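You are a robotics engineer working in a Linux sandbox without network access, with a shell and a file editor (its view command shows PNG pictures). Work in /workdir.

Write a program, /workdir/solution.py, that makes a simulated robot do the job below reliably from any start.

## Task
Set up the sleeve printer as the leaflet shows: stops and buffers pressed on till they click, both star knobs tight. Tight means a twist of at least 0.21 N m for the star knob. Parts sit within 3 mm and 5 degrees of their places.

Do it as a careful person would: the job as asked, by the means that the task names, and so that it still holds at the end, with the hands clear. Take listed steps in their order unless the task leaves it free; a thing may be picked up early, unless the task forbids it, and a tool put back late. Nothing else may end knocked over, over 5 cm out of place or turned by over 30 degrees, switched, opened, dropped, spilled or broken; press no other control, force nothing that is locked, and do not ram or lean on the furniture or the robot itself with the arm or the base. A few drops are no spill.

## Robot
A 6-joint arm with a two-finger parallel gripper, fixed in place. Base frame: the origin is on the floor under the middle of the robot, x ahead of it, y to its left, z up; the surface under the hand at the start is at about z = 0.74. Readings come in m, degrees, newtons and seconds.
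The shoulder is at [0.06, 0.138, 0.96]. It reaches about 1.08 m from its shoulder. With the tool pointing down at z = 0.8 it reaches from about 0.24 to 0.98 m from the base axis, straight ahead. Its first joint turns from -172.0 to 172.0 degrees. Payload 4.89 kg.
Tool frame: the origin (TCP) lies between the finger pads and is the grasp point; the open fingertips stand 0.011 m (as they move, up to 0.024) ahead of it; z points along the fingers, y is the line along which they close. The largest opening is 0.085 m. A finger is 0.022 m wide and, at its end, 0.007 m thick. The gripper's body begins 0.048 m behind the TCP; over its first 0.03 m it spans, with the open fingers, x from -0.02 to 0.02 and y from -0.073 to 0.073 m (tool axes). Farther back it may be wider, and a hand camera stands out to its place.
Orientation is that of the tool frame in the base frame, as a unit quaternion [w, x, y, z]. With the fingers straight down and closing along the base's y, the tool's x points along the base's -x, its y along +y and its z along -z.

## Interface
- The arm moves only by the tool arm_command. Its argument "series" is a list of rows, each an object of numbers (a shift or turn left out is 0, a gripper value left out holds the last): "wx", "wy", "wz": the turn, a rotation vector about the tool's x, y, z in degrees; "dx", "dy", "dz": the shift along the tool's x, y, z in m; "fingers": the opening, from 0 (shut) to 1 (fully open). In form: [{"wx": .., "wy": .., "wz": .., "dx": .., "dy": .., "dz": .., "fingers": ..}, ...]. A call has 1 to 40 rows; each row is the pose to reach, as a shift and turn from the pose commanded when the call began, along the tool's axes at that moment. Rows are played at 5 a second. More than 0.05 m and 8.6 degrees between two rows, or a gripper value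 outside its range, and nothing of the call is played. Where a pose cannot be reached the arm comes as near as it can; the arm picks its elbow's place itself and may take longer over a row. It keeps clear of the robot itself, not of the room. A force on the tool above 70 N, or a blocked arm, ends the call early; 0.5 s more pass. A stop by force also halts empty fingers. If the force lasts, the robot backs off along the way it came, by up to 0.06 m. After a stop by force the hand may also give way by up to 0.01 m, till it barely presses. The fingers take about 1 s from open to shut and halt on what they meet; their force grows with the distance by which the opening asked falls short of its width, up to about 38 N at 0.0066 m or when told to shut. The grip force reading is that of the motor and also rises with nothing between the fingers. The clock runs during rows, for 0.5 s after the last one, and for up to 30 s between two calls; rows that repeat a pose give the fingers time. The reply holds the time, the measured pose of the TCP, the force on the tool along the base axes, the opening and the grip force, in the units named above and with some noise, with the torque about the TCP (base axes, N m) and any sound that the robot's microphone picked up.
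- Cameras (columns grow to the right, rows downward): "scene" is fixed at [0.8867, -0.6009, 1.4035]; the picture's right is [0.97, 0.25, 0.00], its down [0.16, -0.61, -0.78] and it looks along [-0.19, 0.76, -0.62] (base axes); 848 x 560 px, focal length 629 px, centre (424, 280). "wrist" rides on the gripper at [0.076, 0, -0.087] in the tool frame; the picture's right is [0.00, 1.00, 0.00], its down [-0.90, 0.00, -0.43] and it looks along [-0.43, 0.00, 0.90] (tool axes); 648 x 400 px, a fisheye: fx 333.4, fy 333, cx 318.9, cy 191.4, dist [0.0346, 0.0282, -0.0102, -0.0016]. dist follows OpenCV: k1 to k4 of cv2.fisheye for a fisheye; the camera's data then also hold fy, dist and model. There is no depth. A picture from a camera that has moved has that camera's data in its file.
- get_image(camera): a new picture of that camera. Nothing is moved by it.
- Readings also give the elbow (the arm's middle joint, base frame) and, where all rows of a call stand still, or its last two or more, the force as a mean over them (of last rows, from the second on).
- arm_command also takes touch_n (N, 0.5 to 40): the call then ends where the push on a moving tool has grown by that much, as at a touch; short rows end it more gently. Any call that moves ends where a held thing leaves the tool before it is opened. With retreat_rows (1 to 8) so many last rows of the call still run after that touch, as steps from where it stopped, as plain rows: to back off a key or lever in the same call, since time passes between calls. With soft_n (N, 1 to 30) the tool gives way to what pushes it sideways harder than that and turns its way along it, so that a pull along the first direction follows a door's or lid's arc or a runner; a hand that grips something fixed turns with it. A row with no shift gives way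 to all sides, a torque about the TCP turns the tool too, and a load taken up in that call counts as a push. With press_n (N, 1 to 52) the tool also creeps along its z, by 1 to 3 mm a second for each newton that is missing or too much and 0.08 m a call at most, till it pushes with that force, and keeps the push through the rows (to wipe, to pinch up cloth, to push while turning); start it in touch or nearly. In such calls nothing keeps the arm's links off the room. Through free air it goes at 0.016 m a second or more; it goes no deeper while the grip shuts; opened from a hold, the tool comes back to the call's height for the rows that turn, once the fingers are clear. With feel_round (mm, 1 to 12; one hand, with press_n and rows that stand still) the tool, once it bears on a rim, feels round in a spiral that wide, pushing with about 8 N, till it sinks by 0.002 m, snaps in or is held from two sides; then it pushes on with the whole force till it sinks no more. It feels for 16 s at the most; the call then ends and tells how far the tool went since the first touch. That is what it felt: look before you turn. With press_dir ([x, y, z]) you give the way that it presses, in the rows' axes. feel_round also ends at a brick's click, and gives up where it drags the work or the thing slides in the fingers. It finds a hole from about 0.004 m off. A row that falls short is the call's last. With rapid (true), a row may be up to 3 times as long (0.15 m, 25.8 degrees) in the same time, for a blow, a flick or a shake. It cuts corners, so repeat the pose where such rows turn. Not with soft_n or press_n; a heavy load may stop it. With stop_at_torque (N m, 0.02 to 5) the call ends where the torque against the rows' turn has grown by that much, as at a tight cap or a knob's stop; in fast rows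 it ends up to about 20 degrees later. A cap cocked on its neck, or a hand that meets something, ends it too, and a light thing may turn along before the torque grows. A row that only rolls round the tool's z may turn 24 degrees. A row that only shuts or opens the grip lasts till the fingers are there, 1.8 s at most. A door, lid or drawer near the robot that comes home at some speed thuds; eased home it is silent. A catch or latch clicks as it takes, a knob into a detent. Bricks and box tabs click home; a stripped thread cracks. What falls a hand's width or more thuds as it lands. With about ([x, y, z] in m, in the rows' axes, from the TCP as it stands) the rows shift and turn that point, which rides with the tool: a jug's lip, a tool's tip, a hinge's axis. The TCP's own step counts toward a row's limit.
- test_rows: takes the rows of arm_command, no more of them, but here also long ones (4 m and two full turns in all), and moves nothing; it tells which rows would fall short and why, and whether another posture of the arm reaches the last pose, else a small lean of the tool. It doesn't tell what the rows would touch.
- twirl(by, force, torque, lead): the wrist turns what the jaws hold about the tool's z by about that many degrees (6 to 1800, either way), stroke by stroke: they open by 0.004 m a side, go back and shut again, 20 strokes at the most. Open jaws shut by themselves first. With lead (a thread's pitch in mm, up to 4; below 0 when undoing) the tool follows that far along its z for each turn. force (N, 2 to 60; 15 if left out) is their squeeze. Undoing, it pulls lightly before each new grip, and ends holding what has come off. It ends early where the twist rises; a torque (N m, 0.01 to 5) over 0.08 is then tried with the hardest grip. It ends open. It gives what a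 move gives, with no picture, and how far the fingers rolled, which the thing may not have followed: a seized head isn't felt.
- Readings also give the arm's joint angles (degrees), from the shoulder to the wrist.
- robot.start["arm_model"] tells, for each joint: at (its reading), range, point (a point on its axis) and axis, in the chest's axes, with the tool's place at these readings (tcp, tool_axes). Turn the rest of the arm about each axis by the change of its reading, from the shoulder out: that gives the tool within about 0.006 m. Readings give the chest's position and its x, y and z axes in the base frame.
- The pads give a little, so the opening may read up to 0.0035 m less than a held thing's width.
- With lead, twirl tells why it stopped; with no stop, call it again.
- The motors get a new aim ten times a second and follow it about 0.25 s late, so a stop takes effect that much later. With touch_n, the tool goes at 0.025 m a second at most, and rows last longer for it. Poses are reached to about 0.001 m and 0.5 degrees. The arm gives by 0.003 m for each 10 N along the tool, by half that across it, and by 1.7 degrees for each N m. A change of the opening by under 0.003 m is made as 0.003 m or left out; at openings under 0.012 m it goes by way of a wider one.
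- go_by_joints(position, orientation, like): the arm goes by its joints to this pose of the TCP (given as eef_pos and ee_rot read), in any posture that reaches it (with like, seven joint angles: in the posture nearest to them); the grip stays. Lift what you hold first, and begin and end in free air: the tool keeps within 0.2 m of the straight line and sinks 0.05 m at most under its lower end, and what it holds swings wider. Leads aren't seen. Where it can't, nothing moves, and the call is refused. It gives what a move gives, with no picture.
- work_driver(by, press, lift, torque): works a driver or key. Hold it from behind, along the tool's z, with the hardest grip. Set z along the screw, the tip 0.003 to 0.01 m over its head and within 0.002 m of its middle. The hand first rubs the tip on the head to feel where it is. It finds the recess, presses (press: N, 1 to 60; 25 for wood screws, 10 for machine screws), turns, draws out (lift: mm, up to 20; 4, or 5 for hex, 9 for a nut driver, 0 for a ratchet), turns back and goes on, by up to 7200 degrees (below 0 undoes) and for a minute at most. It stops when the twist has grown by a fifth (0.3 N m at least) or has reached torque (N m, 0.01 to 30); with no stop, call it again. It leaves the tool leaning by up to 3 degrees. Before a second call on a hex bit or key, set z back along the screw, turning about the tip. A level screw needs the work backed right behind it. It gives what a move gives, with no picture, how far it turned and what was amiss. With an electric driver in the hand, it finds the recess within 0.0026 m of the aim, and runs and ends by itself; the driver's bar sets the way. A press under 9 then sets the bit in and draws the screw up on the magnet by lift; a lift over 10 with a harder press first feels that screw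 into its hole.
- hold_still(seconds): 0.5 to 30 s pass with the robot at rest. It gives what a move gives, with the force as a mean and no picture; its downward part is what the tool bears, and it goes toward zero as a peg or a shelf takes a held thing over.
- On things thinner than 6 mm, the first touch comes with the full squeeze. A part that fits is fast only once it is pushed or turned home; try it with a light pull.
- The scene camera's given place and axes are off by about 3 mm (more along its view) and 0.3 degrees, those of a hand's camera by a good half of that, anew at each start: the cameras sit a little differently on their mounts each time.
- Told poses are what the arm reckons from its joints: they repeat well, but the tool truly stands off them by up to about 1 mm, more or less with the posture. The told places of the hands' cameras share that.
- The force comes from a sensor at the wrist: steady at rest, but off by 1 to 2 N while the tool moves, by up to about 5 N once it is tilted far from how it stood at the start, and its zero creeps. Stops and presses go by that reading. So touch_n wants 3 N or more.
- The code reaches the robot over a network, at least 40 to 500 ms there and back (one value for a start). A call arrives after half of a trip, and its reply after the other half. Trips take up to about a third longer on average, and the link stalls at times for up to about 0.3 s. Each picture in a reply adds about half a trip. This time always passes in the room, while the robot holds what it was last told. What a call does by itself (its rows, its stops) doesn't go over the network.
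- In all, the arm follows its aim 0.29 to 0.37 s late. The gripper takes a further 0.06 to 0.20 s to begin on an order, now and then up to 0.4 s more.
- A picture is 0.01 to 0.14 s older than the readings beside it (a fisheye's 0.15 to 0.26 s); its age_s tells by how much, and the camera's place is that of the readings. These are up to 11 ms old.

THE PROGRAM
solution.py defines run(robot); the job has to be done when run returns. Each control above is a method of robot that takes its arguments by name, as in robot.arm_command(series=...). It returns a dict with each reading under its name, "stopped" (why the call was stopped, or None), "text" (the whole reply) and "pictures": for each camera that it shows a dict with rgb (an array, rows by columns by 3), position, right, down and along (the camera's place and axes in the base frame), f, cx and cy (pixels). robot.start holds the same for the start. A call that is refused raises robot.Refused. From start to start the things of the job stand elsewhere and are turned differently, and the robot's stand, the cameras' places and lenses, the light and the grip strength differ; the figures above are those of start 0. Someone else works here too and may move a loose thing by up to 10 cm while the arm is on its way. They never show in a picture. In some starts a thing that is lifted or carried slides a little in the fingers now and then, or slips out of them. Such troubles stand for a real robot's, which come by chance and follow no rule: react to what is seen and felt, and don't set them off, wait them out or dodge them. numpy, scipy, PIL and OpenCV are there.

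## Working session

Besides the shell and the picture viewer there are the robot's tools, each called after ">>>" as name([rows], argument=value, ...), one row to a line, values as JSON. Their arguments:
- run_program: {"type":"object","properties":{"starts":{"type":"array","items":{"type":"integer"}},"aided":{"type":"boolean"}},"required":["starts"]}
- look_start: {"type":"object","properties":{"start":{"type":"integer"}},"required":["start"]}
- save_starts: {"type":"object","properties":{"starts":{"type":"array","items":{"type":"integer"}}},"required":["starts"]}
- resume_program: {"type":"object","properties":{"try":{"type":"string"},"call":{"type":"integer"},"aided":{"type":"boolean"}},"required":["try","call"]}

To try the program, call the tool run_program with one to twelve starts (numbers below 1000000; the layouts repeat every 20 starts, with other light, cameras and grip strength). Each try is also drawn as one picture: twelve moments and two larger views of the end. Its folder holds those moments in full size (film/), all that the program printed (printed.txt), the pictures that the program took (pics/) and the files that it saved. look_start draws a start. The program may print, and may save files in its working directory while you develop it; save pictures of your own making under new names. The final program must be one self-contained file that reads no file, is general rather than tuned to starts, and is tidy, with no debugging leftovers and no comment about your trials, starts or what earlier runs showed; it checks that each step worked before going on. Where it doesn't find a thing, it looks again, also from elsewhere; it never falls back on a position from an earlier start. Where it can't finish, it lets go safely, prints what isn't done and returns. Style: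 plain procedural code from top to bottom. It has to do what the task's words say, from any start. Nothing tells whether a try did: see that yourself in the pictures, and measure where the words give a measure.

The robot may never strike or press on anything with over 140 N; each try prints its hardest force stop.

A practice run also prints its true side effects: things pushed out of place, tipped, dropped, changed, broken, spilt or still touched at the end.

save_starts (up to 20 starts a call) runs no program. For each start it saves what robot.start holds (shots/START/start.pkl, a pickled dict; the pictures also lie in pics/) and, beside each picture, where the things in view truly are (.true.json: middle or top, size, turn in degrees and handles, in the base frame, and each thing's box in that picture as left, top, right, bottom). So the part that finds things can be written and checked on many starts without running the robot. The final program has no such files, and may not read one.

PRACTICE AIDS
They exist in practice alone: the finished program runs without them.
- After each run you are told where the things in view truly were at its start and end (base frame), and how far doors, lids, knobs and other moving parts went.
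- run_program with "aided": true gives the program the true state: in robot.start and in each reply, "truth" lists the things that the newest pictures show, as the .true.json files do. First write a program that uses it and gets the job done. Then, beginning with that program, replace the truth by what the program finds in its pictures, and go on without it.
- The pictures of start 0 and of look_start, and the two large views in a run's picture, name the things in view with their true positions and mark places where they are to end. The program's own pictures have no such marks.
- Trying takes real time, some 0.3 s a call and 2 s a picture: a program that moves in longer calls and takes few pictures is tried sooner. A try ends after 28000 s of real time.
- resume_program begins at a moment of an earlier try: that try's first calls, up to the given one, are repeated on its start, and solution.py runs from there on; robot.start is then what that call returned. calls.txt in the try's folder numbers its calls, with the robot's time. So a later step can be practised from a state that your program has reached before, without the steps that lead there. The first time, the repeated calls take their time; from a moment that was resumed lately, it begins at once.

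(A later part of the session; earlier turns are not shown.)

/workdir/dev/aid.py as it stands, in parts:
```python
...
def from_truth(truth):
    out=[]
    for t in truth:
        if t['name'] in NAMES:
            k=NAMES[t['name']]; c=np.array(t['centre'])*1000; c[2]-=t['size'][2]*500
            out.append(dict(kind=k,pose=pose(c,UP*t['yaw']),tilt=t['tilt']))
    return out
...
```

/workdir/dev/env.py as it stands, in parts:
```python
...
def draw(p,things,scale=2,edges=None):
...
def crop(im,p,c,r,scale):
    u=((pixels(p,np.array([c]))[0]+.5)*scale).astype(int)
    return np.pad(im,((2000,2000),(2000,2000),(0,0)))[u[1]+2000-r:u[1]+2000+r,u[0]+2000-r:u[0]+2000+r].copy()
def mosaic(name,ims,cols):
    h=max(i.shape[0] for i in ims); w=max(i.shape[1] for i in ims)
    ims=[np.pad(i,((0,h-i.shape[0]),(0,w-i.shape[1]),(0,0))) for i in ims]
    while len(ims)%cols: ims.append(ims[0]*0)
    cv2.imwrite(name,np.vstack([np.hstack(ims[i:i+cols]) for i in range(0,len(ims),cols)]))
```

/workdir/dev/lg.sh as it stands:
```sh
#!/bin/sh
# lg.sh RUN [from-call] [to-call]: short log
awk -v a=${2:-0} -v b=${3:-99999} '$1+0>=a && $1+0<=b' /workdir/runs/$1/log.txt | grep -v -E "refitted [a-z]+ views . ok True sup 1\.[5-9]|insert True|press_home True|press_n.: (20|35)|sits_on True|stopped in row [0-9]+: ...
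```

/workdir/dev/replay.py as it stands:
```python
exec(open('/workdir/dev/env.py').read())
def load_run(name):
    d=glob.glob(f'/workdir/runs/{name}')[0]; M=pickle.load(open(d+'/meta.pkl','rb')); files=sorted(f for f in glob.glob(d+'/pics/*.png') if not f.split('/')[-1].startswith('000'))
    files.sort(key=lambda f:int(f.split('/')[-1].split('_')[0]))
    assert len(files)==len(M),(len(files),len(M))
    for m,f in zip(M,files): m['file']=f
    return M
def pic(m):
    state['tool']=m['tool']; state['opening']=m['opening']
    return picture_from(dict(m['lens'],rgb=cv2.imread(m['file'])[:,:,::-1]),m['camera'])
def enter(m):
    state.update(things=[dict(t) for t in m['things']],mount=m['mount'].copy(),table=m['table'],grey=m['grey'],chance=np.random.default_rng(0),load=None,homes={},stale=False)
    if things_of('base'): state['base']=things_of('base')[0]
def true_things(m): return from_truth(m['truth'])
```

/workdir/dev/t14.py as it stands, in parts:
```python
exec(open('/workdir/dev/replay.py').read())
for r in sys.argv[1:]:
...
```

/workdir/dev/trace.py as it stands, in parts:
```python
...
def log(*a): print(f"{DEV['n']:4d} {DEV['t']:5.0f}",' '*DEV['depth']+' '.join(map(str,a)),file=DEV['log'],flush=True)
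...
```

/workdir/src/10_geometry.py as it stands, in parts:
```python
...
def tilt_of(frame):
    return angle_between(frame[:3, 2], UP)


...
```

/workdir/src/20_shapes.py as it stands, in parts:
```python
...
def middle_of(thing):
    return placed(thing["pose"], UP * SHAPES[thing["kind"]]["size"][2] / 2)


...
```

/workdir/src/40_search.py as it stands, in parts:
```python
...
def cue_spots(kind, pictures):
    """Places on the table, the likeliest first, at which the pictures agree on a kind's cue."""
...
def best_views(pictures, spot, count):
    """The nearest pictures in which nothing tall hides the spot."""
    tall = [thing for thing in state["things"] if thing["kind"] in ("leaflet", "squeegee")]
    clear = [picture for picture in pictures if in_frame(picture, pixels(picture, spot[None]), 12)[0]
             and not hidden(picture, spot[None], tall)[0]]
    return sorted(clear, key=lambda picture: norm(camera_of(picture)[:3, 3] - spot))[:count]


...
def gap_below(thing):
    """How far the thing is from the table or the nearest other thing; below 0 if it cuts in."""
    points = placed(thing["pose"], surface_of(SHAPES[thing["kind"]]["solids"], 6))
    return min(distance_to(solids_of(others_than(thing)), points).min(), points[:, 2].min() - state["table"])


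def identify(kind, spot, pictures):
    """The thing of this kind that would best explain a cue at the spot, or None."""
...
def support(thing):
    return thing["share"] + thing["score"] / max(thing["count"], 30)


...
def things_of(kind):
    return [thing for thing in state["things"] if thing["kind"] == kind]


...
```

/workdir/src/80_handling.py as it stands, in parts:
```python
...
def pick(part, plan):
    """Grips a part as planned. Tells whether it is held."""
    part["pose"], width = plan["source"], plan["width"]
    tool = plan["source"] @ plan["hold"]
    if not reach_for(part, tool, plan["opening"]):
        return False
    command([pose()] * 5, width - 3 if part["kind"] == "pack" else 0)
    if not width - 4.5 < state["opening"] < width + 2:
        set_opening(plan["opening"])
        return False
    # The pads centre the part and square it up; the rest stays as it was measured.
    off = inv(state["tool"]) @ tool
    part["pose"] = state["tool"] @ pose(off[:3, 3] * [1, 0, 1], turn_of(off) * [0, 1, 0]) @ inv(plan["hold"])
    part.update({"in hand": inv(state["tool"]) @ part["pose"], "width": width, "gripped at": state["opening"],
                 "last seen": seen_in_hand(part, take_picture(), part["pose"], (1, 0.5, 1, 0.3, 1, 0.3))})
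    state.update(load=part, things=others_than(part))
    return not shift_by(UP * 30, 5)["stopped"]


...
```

>>> run_program(starts=[0,1,5,6,7,8,9,10,12,15,16,17], aided=true)

```text
start 0: the program ran to its end; ended at 2055 s after 684 calls; force stops 0; side effects: none; picture: runs/015_start0/film.png
truly, at the start (base frame, m): printer base middle [0.605, 0.216, 0.765], turned -45.0 degrees; printing bed middle [0.452, 0.429, 0.755], turned 52.0 degrees; orange screen middle [0.297, 0.562, 0.757], turned 46.0 degrees; clamp plate middle [0.977, 0.045, 0.75], turned -168.0 degrees; clamp plate middle [0.781, -0.099, 0.75], turned -75.0 degrees; small squeegee middle [0.887, 0.11, 0.788], turned -45.0 degrees; blank sleeve pack middle [0.914, -0.115, 0.756], turned -132.0 degrees; register stop middle [0.752, -0.157, 0.749], turned -117.0 degrees; register stop middle [0.88, -0.019, 0.755], turned -20.0 degrees; register stop middle [0.926, 0.014, 0.755], turned -175.0 degrees; rubber buffer middle [0.632, -0.057, 0.749], turned 141.0 degrees; rubber buffer middle [0.839, -0.035, 0.756], turned 159.0 degrees; star knob middle [0.817, 0.058, 0.758], turned -170.0 degrees; star knob middle [0.87, 0.028, 0.758], turned 135.0 degrees; hinge plate middle [0.684, 0.296, 0.787], turned to -0.0 degrees (shut 0.0, open 100.0); press parts board middle [0.841, -0.014, 0.754], turned -45.0 degrees
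truly, at the end (base frame, m): printer base middle [0.605, 0.216, 0.765], turned -45.0 degrees; printing bed middle [0.632, 0.243, 0.776], turned -45.0 degrees; orange screen middle [0.631, 0.243, 0.798], turned -45.0 degrees; clamp plate middle [0.611, 0.351, 0.814], turned 135.0 degrees; clamp plate middle [0.739, 0.223, 0.814], turned -45.0 degrees; small squeegee middle [0.624, 0.064, 0.809], turned -45.0 degrees; blank sleeve pack middle [0.501, 0.186, 0.777], turned 135.0 degrees; rubber buffer middle [0.676, 0.11, 0.777], turned -141.0 degrees; star knob middle [0.612, 0.35, 0.83], turned 176.0 degrees; star knob middle [0.739, 0.223, 0.83], turned 116.0 degrees; press parts board middle [0.841, -0.014, 0.754], turned -45.0 degrees
truly, parts that move: hinge plate turns from 0 (shut) to 100 (open) degrees: -0 at the start, -0 to 0.1 on the way, -0 at the end
The printer is set up.

start 1: the program ran to its end; ended at 1962 s after 714 calls; force stops 0; side effects: none; picture: runs/015_start1/film.png
truly, at the start (base frame, m): printer base middle [0.675, 0.145, 0.765], turned -45.0 degrees; printing bed middle [0.512, 0.343, 0.755], turned 47.0 degrees; orange screen middle [0.36, 0.424, 0.757], turned 47.0 degrees; clamp plate middle [0.814, -0.039, 0.75], turned -25.0 degrees; clamp plate middle [0.847, -0.091, 0.75], turned -160.0 degrees; small squeegee middle [0.958, 0.039, 0.788], turned -45.0 degrees; blank sleeve pack middle [0.96, -0.161, 0.756], turned 45.0 degrees; register stop middle [1.036, -0.028, 0.755], turned -11.0 degrees; register stop middle [0.814, -0.151, 0.755], turned -99.0 degrees; register stop middle [0.839, -0.2, 0.755], turned -159.0 degrees; rubber buffer middle [0.748, -0.154, 0.75], turned 38.0 degrees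; rubber buffer middle [0.87, -0.158, 0.756], turned 161.0 degrees; star knob middle [0.859, 0.001, 0.758], turned -149.0 degrees; star knob middle [0.924, -0.03, 0.758], turned -64.0 degrees
truly, at the end (base frame, m): printer base middle [0.675, 0.145, 0.765], turned -45.0 degrees; orange screen middle [0.703, 0.172, 0.798], turned -45.0 degrees; clamp plate middle [0.682, 0.28, 0.814], turned -45.0 degrees; clamp plate middle [0.81, 0.153, 0.814], turned 135.0 degrees; small squeegee middle [0.694, -0.006, 0.809], turned -45.0 degrees; blank sleeve pack middle [0.572, 0.115, 0.777], turned -45.0 degrees; rubber buffer middle [0.746, 0.039, 0.777], turned 176.0 degrees; star knob middle [0.683, 0.28, 0.83], turned -126.0 degrees; star knob middle [0.81, 0.152, 0.83], turned -126.0 degrees; press parts board middle [0.912, -0.085, 0.754], turned -45.0 degrees; hinge plate middle [0.755, 0.225, 0.787], turned to -0.0 degrees (shut 0.0, open 100.0)
truly, parts that move: hinge plate turns from 0 (shut) to 100 (open) degrees: -0 at the start, -0 to -0 on the way, -0 at the end
The printer is set up.

start 5: the program ran to its end; ended at 1965 s after 654 calls; force stops 0; side effects: none; picture: runs/015_start5/film.png
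truly, at the start (base frame, m): printer base middle [0.65, 0.046, 0.765], turned 133.0 degrees; printing bed middle [0.524, 0.316, 0.755], turned 46.0 degrees; orange screen middle [0.432, 0.481, 0.757], turned 54.0 degrees; clamp plate middle [0.844, -0.104, 0.75], turned -45.0 degrees; clamp plate middle [0.9, -0.161, 0.75], turned -45.0 degrees; small squeegee middle [0.958, -0.032, 0.788], turned -45.0 degrees; blank sleeve pack middle [0.933, -0.251, 0.756], turned 36.0 degrees; register stop middle [0.757, -0.177, 0.755], turned 135.0 degrees; register stop middle [0.821, -0.217, 0.755], turned -47.0 degrees; register stop middle [1.006, -0.115, 0.755], turned -156.0 degrees; rubber buffer middle [0.831, -0.158, 0.756], turned 147.0 degrees; rubber buffer middle [0.791, -0.231, 0.756], turned 39.0 degrees; star knob middle [0.887, -0.06, 0.758], turned 135.0 degrees; star knob middle [0.94, -0.113, 0.758], turned 135.0 degrees; hinge plate middle [0.567, -0.031, 0.787], turned to -0.0 degrees (shut 0.0, open 100.0)
truly, at the end (base frame, m): printer base middle [0.65, 0.046, 0.765], turned 133.0 degrees; orange screen middle [0.622, 0.02, 0.798], turned 133.0 degrees; clamp plate middle [0.638, -0.089, 0.814], turned -47.0 degrees; clamp plate middle [0.515, 0.043, 0.814], turned -47.0 degrees; small squeegee middle [0.636, 0.198, 0.809], turned -47.0 degrees; blank sleeve pack middle [0.754, 0.073, 0.777], turned -47.0 degrees; register stop middle [0.719, -0.083, 0.777], turned 116.0 degrees; star knob middle [0.638, -0.088, 0.83], turned 53.0 degrees; star knob middle [0.515, 0.043, 0.83], turned 109.0 degrees; hinge plate middle [0.567, -0.031, 0.787], turned to -0.0 degrees (shut 0.0, open 100.0); printer leaflet middle [0.919, 0.275, 0.873], turned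 -54.0 degrees; screen board middle [0.458, 0.381, 0.743], turned -44.0 degrees
truly, parts that move: hinge plate turns from 0 (shut) to 100 (open) degrees: -0 at the start, -0 to -0 on the way, -0 at the end
The printer is set up.

start 6: the program ran to its end; ended at 2207 s after 793 calls; force stops 0; side effects: none; picture: runs/015_start6/film.png
truly, at the start (base frame, m): printer base middle [0.64, 0.11, 0.765], turned -45.0 degrees; printing bed middle [0.502, 0.301, 0.755], turned 44.0 degrees; orange screen middle [0.405, 0.4, 0.757], turned 44.0 degrees; clamp plate middle [0.808, -0.069, 0.75], turned -45.0 degrees; clamp plate middle [0.878, -0.158, 0.75], turned 133.0 degrees; small squeegee middle [0.923, 0.004, 0.788], turned -45.0 degrees; blank sleeve pack middle [1.013, -0.143, 0.756], turned -142.0 degrees; register stop middle [0.855, -0.015, 0.755], turned 126.0 degrees; register stop middle [0.759, -0.179, 0.755], turned 135.0 degrees; register stop middle [0.829, -0.206, 0.755], turned 176.0 degrees; rubber buffer middle [0.699, -0.186, 0.749], turned 134.0 degrees; rubber buffer middle [0.82, -0.139, 0.756], turned -49.0 degrees; star knob middle [0.761, -0.116, 0.758], turned 62.0 degrees; star knob middle [0.928, -0.077, 0.758], turned 70.0 degrees; hinge plate middle [0.72, 0.189, 0.787], turned to -0.0 degrees (shut 0.0, open 100.0); screen board middle [0.437, 0.367, 0.743], turned -46.0 degrees
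truly, at the end (base frame, m): printer base middle [0.64, 0.109, 0.765], turned -45.0 degrees; orange screen middle [0.667, 0.137, 0.798], turned -45.0 degrees; clamp plate middle [0.647, 0.244, 0.814], turned -45.0 degrees; clamp plate middle [0.774, 0.117, 0.814], turned 135.0 degrees; small squeegee middle [0.659, -0.042, 0.809], turned -45.0 degrees; blank sleeve pack middle [0.536, 0.079, 0.777], turned 135.0 degrees; rubber buffer middle [0.711, 0.004, 0.777], turned -40.0 degrees; rubber buffer middle [0.534, 0.18, 0.777], turned -21.0 degrees; star knob middle [0.647, 0.244, 0.83], turned 56.0 degrees; star knob middle [0.774, 0.117, 0.83], turned -4.0 degrees; press parts board middle [0.877, -0.12, 0.754], turned -45.0 degrees
truly, parts that move: hinge plate turns from 0 (shut) to 100 (open) degrees: -0 at the start, -0 to 0.3 on the way, -0 at the end
The printer is set up.

start 7: the program ran to its end; ended at 2419 s after 831 calls; force stops 0; side effects: none; picture: runs/015_start7/film.png
truly, at the start (base frame, m): printer base middle [0.64, 0.18, 0.765], turned -45.0 degrees; printing bed middle [0.458, 0.393, 0.755], turned 46.0 degrees; orange screen middle [0.36, 0.49, 0.757], turned 46.0 degrees; clamp plate middle [1.015, 0.009, 0.75], turned 83.0 degrees; clamp plate middle [0.829, -0.112, 0.75], turned 168.0 degrees; small squeegee middle [0.923, 0.074, 0.788], turned -45.0 degrees; blank sleeve pack middle [0.925, -0.126, 0.756], turned 45.0 degrees; register stop middle [0.789, -0.204, 0.749], turned 160.0 degrees; register stop middle [0.783, -0.131, 0.755], turned -139.0 degrees; register stop middle [0.868, -0.043, 0.755], turned 48.0 degrees; rubber buffer middle [0.807, 0.016, 0.756], turned 122.0 degrees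; rubber buffer middle [0.798, -0.069, 0.756], turned 135.0 degrees; star knob middle [0.851, 0.068, 0.758], turned -101.0 degrees; star knob middle [0.88, 0.016, 0.758], turned 114.0 degrees; hinge plate middle [0.72, 0.26, 0.787], turned to -0.0 degrees (shut 0.0, open 100.0)
truly, at the end (base frame, m): printer base middle [0.64, 0.18, 0.765], turned -45.0 degrees; orange screen middle [0.667, 0.208, 0.798], turned -45.0 degrees; clamp plate middle [0.775, 0.188, 0.814], turned 135.0 degrees; clamp plate middle [0.647, 0.315, 0.814], turned 135.0 degrees; small squeegee middle [0.659, 0.029, 0.809], turned -45.0 degrees; blank sleeve pack middle [0.537, 0.151, 0.777], turned -45.0 degrees; rubber buffer middle [0.534, 0.251, 0.777], turned 146.0 degrees; rubber buffer middle [0.711, 0.075, 0.777], turned 151.0 degrees; star knob middle [0.647, 0.315, 0.83], turned -124.0 degrees; star knob middle [0.774, 0.188, 0.83], turned 55.0 degrees; press parts board middle [0.877, -0.05, 0.754], turned -45.0 degrees
truly, parts that move: hinge plate turns from 0 (shut) to 100 (open) degrees: -0 at the start, -0 to -0 on the way, -0 at the end
The printer is set up.

start 8: the program ran to its end; ended at 2076 s after 771 calls; force stops 0; side effects: none; picture: runs/015_start8/film.png
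truly, at the start (base frame, m): printer base middle [0.499, 0.18, 0.765], turned -45.0 degrees; printing bed middle [0.306, 0.351, 0.755], turned 40.0 degrees; orange screen middle [0.177, 0.515, 0.757], turned -81.0 degrees; clamp plate middle [0.62, 0.001, 0.75], turned -50.0 degrees; clamp plate middle [0.723, -0.054, 0.75], turned -45.0 degrees; small squeegee middle [0.781, 0.074, 0.788], turned -45.0 degrees; blank sleeve pack middle [0.766, -0.149, 0.756], turned 43.0 degrees; register stop middle [0.537, -0.091, 0.749], turned 133.0 degrees; register stop middle [0.617, -0.108, 0.755], turned 135.0 degrees; register stop middle [0.703, -0.092, 0.755], turned -60.0 degrees; rubber buffer middle [0.614, -0.057, 0.756], turned 70.0 degrees; rubber buffer middle [0.744, -0.098, 0.756], turned 33.0 degrees; star knob middle [0.743, 0.045, 0.758], turned 112.0 degrees; star knob middle [0.801, -0.021, 0.758], turned 88.0 degrees
truly, at the end (base frame, m): printer base middle [0.498, 0.18, 0.765], turned -45.0 degrees; orange screen middle [0.525, 0.208, 0.798], turned -45.0 degrees; clamp plate middle [0.633, 0.188, 0.814], turned -44.0 degrees; small squeegee middle [0.517, 0.029, 0.809], turned -45.0 degrees; blank sleeve pack middle [0.396, 0.15, 0.777], turned -45.0 degrees; rubber buffer middle [0.392, 0.251, 0.777], turned 98.0 degrees; rubber buffer middle [0.569, 0.075, 0.777], turned 56.0 degrees; star knob middle [0.633, 0.188, 0.83], turned 55.0 degrees; press parts board middle [0.735, -0.05, 0.754], turned -45.0 degrees; hinge plate middle [0.578, 0.26, 0.787], turned to -0.0 degrees (shut 0.0, open 100.0)
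truly, parts that move: hinge plate turns from 0 (shut) to 100 (open) degrees: -0 at the start, -0 to -0 on the way, -0 at the end
The printer is set up.

start 9: the program ran to its end; ended at 2441 s after 849 calls; force stops 0; side effects: none; picture: runs/015_start9/film.png
truly, at the start (base frame, m): printer base middle [0.605, 0.145, 0.765], turned -45.0 degrees; printing bed middle [0.413, 0.33, 0.755], turned 43.0 degrees; orange screen middle [0.308, 0.408, 0.757], turned -143.0 degrees; clamp plate middle [0.83, -0.247, 0.75], turned -87.0 degrees; clamp plate middle [0.823, -0.068, 0.75], turned -48.0 degrees; small squeegee middle [0.887, 0.039, 0.788], turned -45.0 degrees; blank sleeve pack middle [0.957, -0.142, 0.756], turned 93.0 degrees; register stop middle [0.762, -0.054, 0.755], turned 99.0 degrees; register stop middle [0.723, -0.144, 0.755], turned 135.0 degrees; register stop middle [0.761, -0.181, 0.755], turned 135.0 degrees; rubber buffer middle [0.677, -0.048, 0.752], turned 25.0 degrees; rubber buffer middle [0.792, -0.134, 0.756], turned -172.0 degrees; star knob middle [0.795, 0.025, 0.758], turned 163.0 degrees; star knob middle [0.87, -0.042, 0.758], turned 135.0 degrees; hinge plate middle [0.684, 0.225, 0.787], turned to -0.0 degrees (shut 0.0, open 100.0); press parts board middle [0.841, -0.085, 0.754], turned -45.0 degrees
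truly, at the end (base frame, m): printer base middle [0.605, 0.145, 0.765], turned -45.0 degrees; orange screen middle [0.632, 0.172, 0.798], turned -45.0 degrees; clamp plate middle [0.739, 0.152, 0.814], turned -46.0 degrees; clamp plate middle [0.612, 0.28, 0.814], turned -45.0 degrees; small squeegee middle [0.623, -0.007, 0.809], turned -45.0 degrees; blank sleeve pack middle [0.501, 0.116, 0.777], turned 135.0 degrees; rubber buffer middle [0.676, 0.039, 0.777], turned -133.0 degrees; rubber buffer middle [0.499, 0.216, 0.777], turned -128.0 degrees; star knob middle [0.739, 0.152, 0.83], turned 114.0 degrees; press parts board middle [0.841, -0.085, 0.754], turned -45.0 degrees
truly, parts that move: hinge plate turns from 0 (shut) to 100 (open) degrees: -0 at the start, -0 to 0.3 on the way, -0 at the end
The printer is set up.

start 10: the program ran to its end; ended at 2006 s after 704 calls; force stops 0; side effects: none; picture: runs/015_start10/film.png
truly, at the start (base frame, m): printer base middle [0.605, 0.286, 0.765], turned -45.0 degrees; printing bed middle [0.441, 0.483, 0.755], turned 44.0 degrees; orange screen middle [0.338, 0.673, 0.757], turned -151.0 degrees; clamp plate middle [0.749, 0.111, 0.75], turned 27.0 degrees; clamp plate middle [0.829, 0.052, 0.75], turned -45.0 degrees; small squeegee middle [0.887, 0.18, 0.788], turned -45.0 degrees; blank sleeve pack middle [0.89, -0.02, 0.756], turned 45.0 degrees; register stop middle [0.68, 0.066, 0.755], turned -152.0 degrees; register stop middle [0.93, 0.117, 0.755], turned 48.0 degrees; register stop middle [0.793, -0.028, 0.755], turned 6.0 degrees; rubber buffer middle [0.782, 0.199, 0.749], turned 40.0 degrees; rubber buffer middle [0.776, 0.023, 0.756], turned -113.0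 degrees; star knob middle [0.817, 0.152, 0.758], turned 135.0 degrees; star knob middle [0.903, 0.076, 0.758], turned 147.0 degrees; hinge plate middle [0.684, 0.366, 0.787], turned to -0.0 degrees (shut 0.0, open 100.0); press parts board middle [0.841, 0.057, 0.754], turned -45.0 degrees
truly, at the end (base frame, m): printer base middle [0.605, 0.286, 0.765], turned -45.0 degrees; orange screen middle [0.631, 0.314, 0.798], turned -45.0 degrees; clamp plate middle [0.613, 0.421, 0.814], turned -45.0 degrees; clamp plate middle [0.739, 0.294, 0.814], turned -45.0 degrees; small squeegee middle [0.623, 0.135, 0.809], turned -45.0 degrees; blank sleeve pack middle [0.501, 0.257, 0.777], turned -45.0 degrees; rubber buffer middle [0.676, 0.181, 0.777], turned 33.0 degrees; rubber buffer middle [0.499, 0.357, 0.777], turned -79.0 degrees; star knob middle [0.612, 0.421, 0.83], turned 114.0 degrees; star knob middle [0.739, 0.294, 0.83], turned 174.0 degrees; press parts board middle [0.841, 0.057, 0.754], turned -45.0 degrees
truly, parts that move: hinge plate turns from 0 (shut) to 100 (open) degrees: -0 at the start, -0 to -0 on the way, -0 at the end
The printer is set up.

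start 12: the program ran to its end; ended at 2536 s after 775 calls; force stops 0; side effects: none; picture: runs/015_start12/film.png
truly, at the start (base frame, m): printer base middle [0.66, 0.017, 0.765], turned -134.0 degrees; printing bed middle [0.542, 0.212, 0.754], turned 62.0 degrees; orange screen middle [0.299, 0.339, 0.757], turned 17.0 degrees; clamp plate middle [0.813, -0.152, 0.75], turned -41.0 degrees; clamp plate middle [0.859, -0.203, 0.75], turned -130.0 degrees; small squeegee middle [0.923, -0.072, 0.788], turned -41.0 degrees; blank sleeve pack middle [0.938, -0.272, 0.756], turned 49.0 degrees; register stop middle [0.776, -0.196, 0.755], turned -114.0 degrees; register stop middle [0.904, -0.125, 0.755], turned 89.0 degrees; register stop middle [0.761, -0.263, 0.755], turned -22.0 degrees; rubber buffer middle [0.801, -0.08, 0.75], turned 128.0 degrees; rubber buffer middle [0.915, -0.207, 0.756], turned 127.0 degrees; star knob middle [1.029, -0.133, 0.758], turned -89.0 degrees; star knob middle [0.869, -0.266, 0.758], turned -28.0 degrees; hinge plate middle [0.741, -0.062, 0.787], turned to -0.0 degrees (shut 0.0, open 100.0)
truly, at the end (base frame, m): printer base middle [0.66, 0.017, 0.765], turned -134.0 degrees; orange screen middle [0.687, -0.009, 0.798], turned -135.0 degrees; clamp plate middle [0.795, 0.01, 0.814], turned 46.0 degrees; clamp plate middle [0.669, -0.117, 0.814], turned -135.0 degrees; small squeegee middle [0.509, -0.003, 0.809], turned 45.0 degrees; blank sleeve pack middle [0.63, 0.12, 0.777], turned 46.0 degrees; star knob middle [0.669, -0.118, 0.83], turned -93.0 degrees; star knob middle [0.795, 0.011, 0.83], turned -37.0 degrees; hinge plate middle [0.741, -0.062, 0.787], turned to -0.0 degrees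 (shut 0.0, open 100.0); screen board middle [0.41, 0.276, 0.743], turned -45.0 degrees; printer leaflet middle [0.852, 0.275, 0.873], turned -49.0 degrees
truly, parts that move: hinge plate turns from 0 (shut) to 100 (open) degrees: -0 at the start, -0 to 0.3 on the way, -0 at the end
The printer is set up.

start 15: the program ran to its end; ended at 1815 s after 639 calls; force stops 0; side effects: none; picture: runs/015_start15/film.png
truly, at the start (base frame, m): printer base middle [0.642, 0.24, 0.765], turned 45.0 degrees; printing bed middle [0.487, 0.458, 0.755], turned 54.0 degrees; orange screen middle [0.341, 0.584, 0.757], turned -146.0 degrees; clamp plate middle [0.869, 0.121, 0.75], turned 102.0 degrees; clamp plate middle [0.865, 0.016, 0.75], turned -45.0 degrees; small squeegee middle [0.923, 0.145, 0.788], turned -45.0 degrees; blank sleeve pack middle [0.891, -0.133, 0.756], turned -174.0 degrees; register stop middle [0.75, 0.03, 0.755], turned -36.0 degrees; register stop middle [0.781, -0.063, 0.755], turned 109.0 degrees; register stop middle [0.837, -0.011, 0.755], turned 114.0 degrees; rubber buffer middle [0.707, 0.041, 0.753], turned 54.0 degrees; rubber buffer middle [0.743, -0.042, 0.756], turned 137.0 degrees; star knob middle [1.006, 0.004, 0.758], turned 107.0 degrees; star knob middle [0.776, -0.005, 0.758], turned -47.0 degrees
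truly, at the end (base frame, m): printer base middle [0.642, 0.24, 0.765], turned 45.0 degrees; orange screen middle [0.615, 0.268, 0.798], turned 45.0 degrees; clamp plate middle [0.508, 0.248, 0.814], turned 45.0 degrees; clamp plate middle [0.635, 0.375, 0.814], turned 45.0 degrees; small squeegee middle [0.793, 0.258, 0.809], turned 44.0 degrees; blank sleeve pack middle [0.671, 0.137, 0.777], turned -135.0 degrees; rubber buffer middle [0.57, 0.135, 0.777], turned 102.0 degrees; star knob middle [0.635, 0.375, 0.83], turned 145.0 degrees; star knob middle [0.507, 0.248, 0.83], turned -96.0 degrees; printer leaflet middle [0.903, 0.485, 0.873], turned -40.0 degrees; press parts board middle [0.877, 0.021, 0.754], turned -45.0 degrees
truly, parts that move: hinge plate turns from 0 (shut) to 100 (open) degrees: -0 at the start, -0 to -0 on the way, -0 at the end
The printer is set up.

start 16: the program ran to its end; ended at 1813 s after 643 calls; force stops 0; side effects: none; picture: runs/015_start16/film.png
truly, at the start (base frame, m): printer base middle [0.605, 0.216, 0.765], turned -45.0 degrees; printing bed middle [0.449, 0.395, 0.755], turned 47.0 degrees; orange screen middle [0.327, 0.579, 0.757], turned -74.0 degrees; clamp plate middle [0.703, -0.1, 0.75], turned -150.0 degrees; clamp plate middle [0.847, -0.051, 0.75], turned -42.0 degrees; small squeegee middle [0.887, 0.11, 0.788], turned -45.0 degrees; blank sleeve pack middle [0.867, -0.124, 0.756], turned 49.0 degrees; register stop middle [0.666, -0.024, 0.755], turned 69.0 degrees; register stop middle [0.79, -0.067, 0.755], turned 72.0 degrees; register stop middle [0.783, -0.112, 0.755], turned 138.0 degrees; rubber buffer middle [0.769, 0.016, 0.756], turned -175.0 degrees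; rubber buffer middle [0.839, 0.054, 0.756], turned -45.0 degrees; star knob middle [0.793, 0.082, 0.758], turned 176.0 degrees; star knob middle [0.87, 0.028, 0.758], turned 135.0 degrees; hinge plate middle [0.684, 0.296, 0.787], turned to -0.0 degrees (shut 0.0, open 100.0); screen board middle [0.382, 0.458, 0.743], turned -43.0 degrees
truly, at the end (base frame, m): printer base middle [0.605, 0.216, 0.765], turned -45.0 degrees; orange screen middle [0.632, 0.243, 0.798], turned -45.0 degrees; clamp plate middle [0.612, 0.351, 0.814], turned 135.0 degrees; clamp plate middle [0.739, 0.223, 0.814], turned -45.0 degrees; small squeegee middle [0.623, 0.064, 0.809], turned -45.0 degrees; blank sleeve pack middle [0.501, 0.186, 0.777], turned -45.0 degrees; rubber buffer middle [0.499, 0.287, 0.777], turned -149.0 degrees; star knob middle [0.612, 0.35, 0.83], turned 176.0 degrees; star knob middle [0.739, 0.223, 0.83], turned 115.0 degrees; press parts board middle [0.841, -0.014, 0.754], turned -45.0 degrees
truly, parts that move: hinge plate turns from 0 (shut) to 100 (open) degrees: -0 at the start, -0 to -0 on the way, -0 at the end
The printer is set up.

start 17: the program ran to its end; ended at 2317 s after 843 calls; force stops 0; side effects: none; picture: runs/015_start17/film.png
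truly, at the start (base frame, m): printer base middle [0.463, 0.145, 0.765], turned -45.0 degrees; printing bed middle [0.293, 0.306, 0.755], turned 42.0 degrees; orange screen middle [0.114, 0.453, 0.757], turned 164.0 degrees; clamp plate middle [0.618, -0.042, 0.75], turned 74.0 degrees; clamp plate middle [0.712, -0.139, 0.75], turned -12.0 degrees; small squeegee middle [0.756, 0.02, 0.788], turned -46.0 degrees; blank sleeve pack middle [0.757, -0.18, 0.756], turned 44.0 degrees; register stop middle [0.553, -0.122, 0.755], turned 134.0 degrees; register stop middle [0.66, -0.19, 0.755], turned 2.0 degrees; register stop middle [0.68, -0.102, 0.755], turned 47.0 degrees; rubber buffer middle [0.556, -0.057, 0.749], turned 60.0 degrees; rubber buffer middle [0.64, -0.157, 0.756], turned -67.0 degrees; star knob middle [0.662, 0.012, 0.758], turned -38.0 degrees; star knob middle [0.726, -0.049, 0.758], turned -180.0 degrees; hinge plate middle [0.543, 0.225, 0.787], turned to -0.0 degrees (shut 0.0, open 100.0); printer leaflet middle [0.644, 0.44, 0.873], turned -50.0 degrees
truly, at the end (base frame, m): printer base middle [0.463, 0.145, 0.765], turned -45.0 degrees; orange screen middle [0.49, 0.172, 0.798], turned -45.0 degrees; clamp plate middle [0.598, 0.152, 0.814], turned -45.0 degrees; small squeegee middle [0.482, -0.007, 0.809], turned -45.0 degrees; blank sleeve pack middle [0.36, 0.115, 0.777], turned -45.0 degrees; rubber buffer middle [0.357, 0.216, 0.777], turned 126.0 degrees; rubber buffer middle [0.534, 0.039, 0.777], turned -57.0 degrees; star knob middle [0.598, 0.152, 0.83], turned 114.0 degrees; press parts board middle [0.709, -0.103, 0.754], turned -46.0 degrees
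truly, parts that move: hinge plate turns from 0 (shut) to 100 (open) degrees: -0 at the start, -0 to -0 on the way, -0 at the end
The printer is set up.
```

```bash
cd /workdir
cat > dev/odd.sh <<'E'
#!/bin/sh
for d in $(ls -d /workdir/runs/$1_start* | sort -V); do echo "== $(basename $d) $(tail -1 $d/log.txt)"
grep -E "FAILED|False|SLIDE|STALE|feel_round|survey|plan_move none|Error|heard: [^s]|heard: s[^n]|settle_at|left the tool|blocked|falls short|fell short|press_n.: 52" $d/log.txt | grep -v -E "refitted|^ +5[0-9] .*survey missing \[\]" | sed -E "s/ +/ /g; s/> arm_command //; s/\{.press_n.: 9, .feel_round.: 3\}/FEEL/; s/ T \[[^]]*\]//; s/the tool went since the first touch/went/; s/\| stopped in row .: /:/" | cut -c1-${W:-135}; done
E
chmod +x dev/odd.sh; dev/odd.sh 015
```

```text
== 015_start0  684  2054 end; real 1871 cpu 61
== 015_start1  714  1962 end; real 1807 cpu 62
 472 1118 reach_for FAILED [ 0.4 0.2 -39.8][ 0.1 -0. -0.1] err [-64.8 30.9 0.1] yaw -24.4 tilt 0.0/0 
 472 1118 pick False w 42.9 F [0.3, 0.5, 0.2] 
 487 1147 measure knob False [859.2 0.9 758.1] tilt 0.0 err [-64.8 30.9 0.1] yaw -24.4 tilt 0.0/0 
 521 1211 survey missing [] 
== 015_start5  654  1965 end; real 1844 cpu 56
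 168 430 SLIDE stop True [-1.4 0. 2.3] 2.3 err [ 0.9 -0.2 -1.8] tilt 2.3/0
 172 443 FEEL z 0.7964 F [-0.8, -0.1, 1.9] w 0.0175 went: [0.0012, 0.0009, -0.0002] :it sank and bears again, or is held from two sides
== 015_start6  793  2207 end; real 2022 cpu 69
 81 198 settle_at True after 9 
 82 198 SLIDE bed True [-0. 0. 4.] -0.0 err [-0.1 -0.3 5.2] yaw -0.0 tilt 0.3/2
 84 219 FEEL z 0.7964 F [-1.1, -0.8, 6.2] w 0.0559 went: [0.0005, -0.0008, -0.001]
 325 825 FEEL z 0.795 F [0.0, 1.5, 1.1] w 0.0177 went: [-0.0003, -0.001, 0.0002] :it sank and bears again, or is held from two sides; t
 458 1142 {} z 0.8019 F [0.5, 0.5, 0.1] w 0.0 stopped in row 7: the held thing left the tool; the commanded pose is now the measured on
 458 1142 pick False w 0.0 F [0.5, 0.5, 0.1] off [-0.2 -0. -0.4][0. 0.3 0. ] first 0.73 
 461 1149 insert False [-0. -0.2 34.6][-0.1 -0.1 -0.2] 
 463 1154 put_down False 
 477 1182 measure plate True [ 877.5 -157.5 750.4] tilt 0.0 err [-0.5 0.5 0.4] yaw 0.1 tilt 0.0/0 STALE 
 511 1248 survey missing [] 
 620 1487 SLIDE knob True [-0.9 -0. -3.1] -1.7 err [ 0.9 0.8 -0.9] yaw 0.2 tilt 1.9/0
 780 2177 SLIDE squeegee True [-0. 0. 4.7] -0.0 err [-0.3 0.6 -1. ] yaw -0.0 tilt 0.3/0
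== 015_start7  831  2418 end; real 2142 cpu 86
 119 308 SLIDE stop True [-0.3 -0. 0.7] 3.1 err [ 0.2 -0.4 -0.3] tilt 3.0/0
 222 588 reach_for FAILED [ 27.3 0.1 -28.8][ 0. -0.4 -0.2] err [-21.8 50.2 0.1] tilt 88.2/87 
 222 588 pick False w 29.4 F [1.3, -0.9, -2.2] 
 237 622 measure stop False [ 789.2 -203.8 749.1] tilt 88.2 err [-21.8 50.2 0.1] tilt 88.2/87 
 271 696 survey missing [] (9s)
 290 747 plan_move none (7s)
 486 1253 SLIDE buffer True [-0. 0. 2.6] 0.0 err [ 0. -0.2 -2.6] tilt 0.2/0
 488 1264 FEEL z 0.7956 F [1.4, 0.7, 1.8] w 0.0176 went: [-0.001, -0.0007, 0.0001] :it sank and bears again, or is held from two sides;
 625 1602 settle_at True after 12 
== 015_start8  771  2076 end; real 1918 cpu 67
 166 405 FEEL z 0.7953 F [0.2, 0.5, 0.5] w 0.0176 went: [-0.0004, -0.001, 0.0001] :it sank and bears again, or is held from two sides; 
 535 1243 reach_for FAILED [ 0. 0.4 -40.3][0.1 0.1 0.2] err [39.1 59.7 -0.2] yaw -1.1 tilt 0.0/0 
 535 1243 pick False w 42.8 F [-0.1, -0.6, 0.1] 
 549 1270 measure knob False [743.1 44.7 757.8] tilt 0.0 err [39.1 59.7 -0.2] yaw -1.1 tilt 0.0/0 
 585 1342 survey missing [] 
 758 2046 SLIDE squeegee True [ 0. -0. -1.5] 0.0 err [-0.5 0.2 0.9] yaw -0.0 tilt 0.2/0
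== 015_start9  849  2440 end; real 2189 cpu 110
 87 227 settle_at True after 9 
 131 333 FEEL z 0.7941 F [-0.5, -0.6, 2.1] w 0.0177 went: [-0.0003, 0.0, -0.0088] :it sank and bears again, or is held from two sides; 
 169 431 reach_for FAILED [ 0.6 -0.2 -39.9][-0.2 -0.2 -0.5] err [-38.1 37.7 -0.8] tilt 0.0/0 
 169 431 pick False w 29.5 F [-1.0, -1.0, 0.8] 
 184 463 measure stop False [ 722.9 -143.3 754.2] tilt 0.0 err [-38.1 37.7 -0.8] tilt 0.0/0 
 224 562 survey missing [] (17s)
 348 878 plan_move none 
 388 982 plan_move none (9s)
 479 1237 FEEL z 0.7955 F [-0.5, 0.8, 2.1] w 0.0177 went: [0.0001, -0.0009, 0.0001] :it sank and bears again, or is held from two sides
== 015_start10  704  2006 end; real 1877 cpu 67
 252 611 plan_move none 
== 015_start12  775  2535 end; real 2288 cpu 189
 56 180 survey missing ['knob'] (53s)
 111 350 reach_for FAILED [ 0.2 0.3 -39.9][-0. 0.1 -0.1] err [-42.7 52.6 -0.2] tilt 0.0/0 
 111 350 pick False w 29.6 F [-0.4, -0.8, 0.0] 
 125 383 measure stop False [ 904.3 -125.4 754.8] tilt 0.0 err [-42.7 52.6 -0.2] tilt 0.0/0 
 179 580 survey missing ['knob'] (78s)
 456 1376 settle_at True after 14 
 457 1376 SLIDE screen True [0.4 0. 4.1] 2.2 err [ 0.5 -0.6 -1. ] yaw -0.5 tilt 2.4/2
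 640 2003 survey missing [] (11s)
 763 2502 SLIDE squeegee True [-0. 0. -2.] 0.0 err [-0. -0.2 1.6] yaw 0.5 tilt 0.2/0
== 015_start15  639  1815 end; real 1723 cpu 64
 161 388 SLIDE stop True [-0.4 -0. 0.7] 2.9 err [ 0.1 -0.4 -1.8] tilt 2.9/0
 446 1054 settle_at True after 9 
== 015_start16  643  1813 end; real 1706 cpu 58
 178 421 FEEL z 0.795 F [0.3, 0.7, 1.4] w 0.0175 went: [-0.0008, -0.0009, 0.0001] :it sank and bears again, or is held from two sides; 
== 015_start17  843  2317 end; real 2139 cpu 86
 300 722 plan_move none 
 451 1110 FEEL z 0.7954 F [1.9, -1.6, 0.3] w 0.0181 went: [-0.0002, 0.0011, 0.0002] :it sank and bears again, or is held from two sides
 607 1469 reach_for FAILED [ 0.1 -0.1 -40. ][0.2 0.4 0.4] err [19. 53.2 -0.3] yaw -1.3 tilt 0.6/0 
 607 1469 pick False w 42.8 F [2.4, -0.5, -0.1] 
 621 1497 measure knob False [662. 12.2 757.7] tilt 0.6 err [19. 53.2 -0.3] yaw -1.3 tilt 0.6/0 
 657 1571 survey missing [] 
```

```bash
cd /workdir && W=260 dev/lg.sh 015_start6 62 100; grep -E "^ +8[34] " runs/015_start6/log.txt | cut -c1-330;  W=200 dev/lg.sh 015_start12 445 470; cat > dev/t12.py <<'E'
exec(open('/workdir/dev/replay.py').read())
ims=[]
for a in sys.argv[1:]:
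    r,n=a.split(':'); M=load_run(r); i=[k for k,m in enumerate(M) if m['n']==int(n)][0]; j=max(k for k in range(i) if M[k]['label'].startswith('pick'))
    enter(M[i]); L=M[i]['load']
    for q in (M[j],M[i]):
        p=pic(q); im=draw(p,[dict(L,pose=q['tool']@L['last seen'][1])],1); cv2.putText(im,a,(3,15),0,.5,(0,0,255)); ims.append(im)
mosaic('v/a.png',ims,2)
E
python3 dev/t12.py 015_start6:82 015_start12:457 015_start8:758
```

```text
 69 173 pick True w 55.9 F [0.4, -0.2, -3.4] off [ 0.1 -0. -0.2][-0. -0.1 -0. ] first 0.75 
 81 198 settle_at True after 9 
 82 198 SLIDE bed True [-0. 0. 4.] -0.0 err [-0.1 -0.3 5.2] yaw -0.0 tilt 0.3/2
 84 219 > arm_command {'press_n': 9, 'feel_round': 3} z 0.7964 F [-1.1, -0.8, 6.2] T [0.33, -0.02, -0.38] w 0.0559 the tool went since the first touch: [0.0005, -0.0008, -0.001]
 84 219 let_go at [-0.4 -0.1 1.9][-0.1 0.7 0.4] F [-1.1, -0.8, 6.2]
 95 244 measure bed True [666.3 137. 776.2] tilt 0.3 err [ 0.3 -0. 0.2] yaw 0.3 tilt 0.3/0 
 95 244 install ======== bed done 
  83   201     > arm_command {'touch_n': 5} z 0.8007 F [1.3, -1.1, -2.0] T [-0.05, 0.05, -0.02] w 0.0559 stopped in row 9: the force on the tool changed by as much as was asked; the commanded pose now lies on the row's line, as far along as the tool got
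  84   219     > arm_command {'press_n': 9, 'feel_round': 3} z 0.7964 F [-1.1, -0.8, 6.2] T [0.33, -0.02, -0.38] w 0.0559 the tool went since the first touch: [0.0005, -0.0008, -0.001]
  84   219   let_go at [-0.4 -0.1  1.9][-0.1  0.7  0.4] F [-1.1, -0.8, 6.2]
 456 1376 settle_at True after 14 
 457 1376 SLIDE screen True [0.4 0. 4.1] 2.2 err [ 0.5 -0.6 -1. ] yaw -0.5 tilt 2.4/2
 459 1379 slide screen True [-0. 0. -0.] 0.0 err [ 0.3 0.3 -1. ] yaw -0.5 tilt 0.1/0
 460 1388 let_go at [ 0.2 -0.3 -0.8][-0. 0. 0.] F [0.6, -1.2, -1.1]
```

View /workdir/v/a.png

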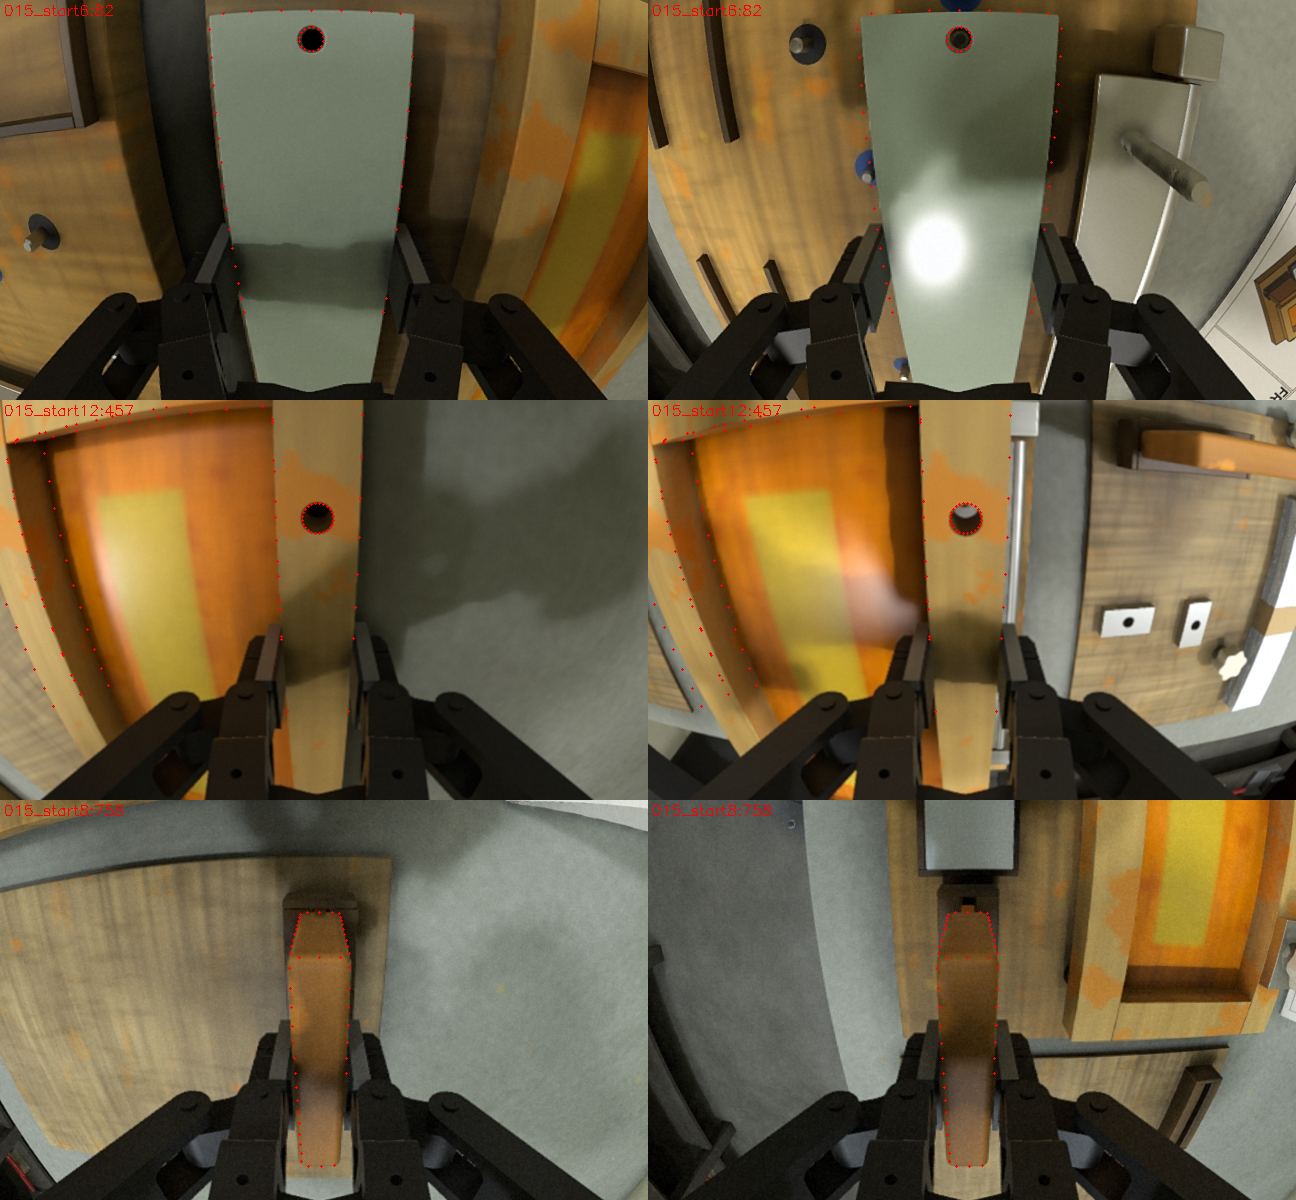

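```bash
cd /workdir && cat runs/015_start*/log.txt | grep -E "refitted [a-z]+ views . ok True" | awk '{k=$4; s=$10; if(!(k in m)||s<m[k]){m2[k]=m[k]; m[k]=s}; c=$16; if(!(k in cm)||c<cm[k])cm[k]=c} END{for(k in m)print k,m[k],m2[k],"col",cm[k]}'; cat runs/015_start*/log.txt | grep -E "refitted +other" | sed -E 's/ +/ /g' | cut -c1-110 | head -20; cat > dev/t17.py <<'E'
exec(open('/workdir/dev/replay.py').read())
r,kind,a,b=sys.argv[1:5]; M=load_run(r); Q=[m for m in M if int(a)<=m['n']<=int(b) and m['camera']=='wrist']; last=[m for m in M if m['n']>int(b)][0]
enter(last); pics=[pic(m) for m in Q]
T=[t for m in Q for t in from_truth(m['truth']) if t['kind']==kind and all(norm(middle_of(t)-middle_of(o))>12 for o in things_of(kind))][-1]; c=middle_of(T); print('true',c,T['tilt'],len(pics))
sp=np.array(cue_spots(kind,pics)); d=norm((sp-c)[:,:2],axis=1); print('rank',d.argmin(),d.min(),len(sp))
t=identify(kind,sp[d.argmin()],pics); print(middle_of(t),tilt_of(t['pose']),support(t),t['share'],t['colour'],gap_below(t))
ims=[]
for p in best_views(pics,c,4): ims+=[crop(draw(p,[],4),p,c,150,4),crop(draw(p,[t],4),p,c,150,4)]
mosaic('v/a.png',ims,4)
E
python3 dev/t17.py 015_start12 knob 0 56
```

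```text
squeegee 1.57 1.58 col 0.83
screen 1.46 1.49 col 0.61
bed 1.67 1.74 col 0.64
buffer 1.34 1.51 col 0.99
plate 1.16 1.26 col 0.37
pack 1.53 1.56 col 0.44
knob 1.22 1.42 col 0.47
stop 1.69 1.71 col 0.50
 107 249 refitted other pack views 2 ok False sup 1.36 share 0.82 n 154 col 0.23 moved 0.8 
 563 1370 refitted other knob views 2 ok False sup 1.31 share 0.82 n 116 col 0.16 moved 0.7 
 447 1117 refitted other pack views 2 ok False sup 1.49 share 0.98 n 151 col 0.23 moved 0.9 
 477 1182 refitted other plate views 2 ok False sup -0.07 share 0.24 n 68 col 0.12 moved 18.3 
 524 1276 refitted other pack views 2 ok False sup 1.47 share 0.98 n 152 col 0.23 moved 0.6 
 285 711 refitted other buffer views 2 ok False sup 1.01 share 0.68 n 68 col 1.00 moved 1.2 
true [1029. -133.  758.] 0 22
rank 19 5.830951894845301 100
[1029.11 -133.28  758.38] 1.5404913916869067 1.1792060055407174 0.7389558232931727 0.49948371658265656 0.3576775749158956
```

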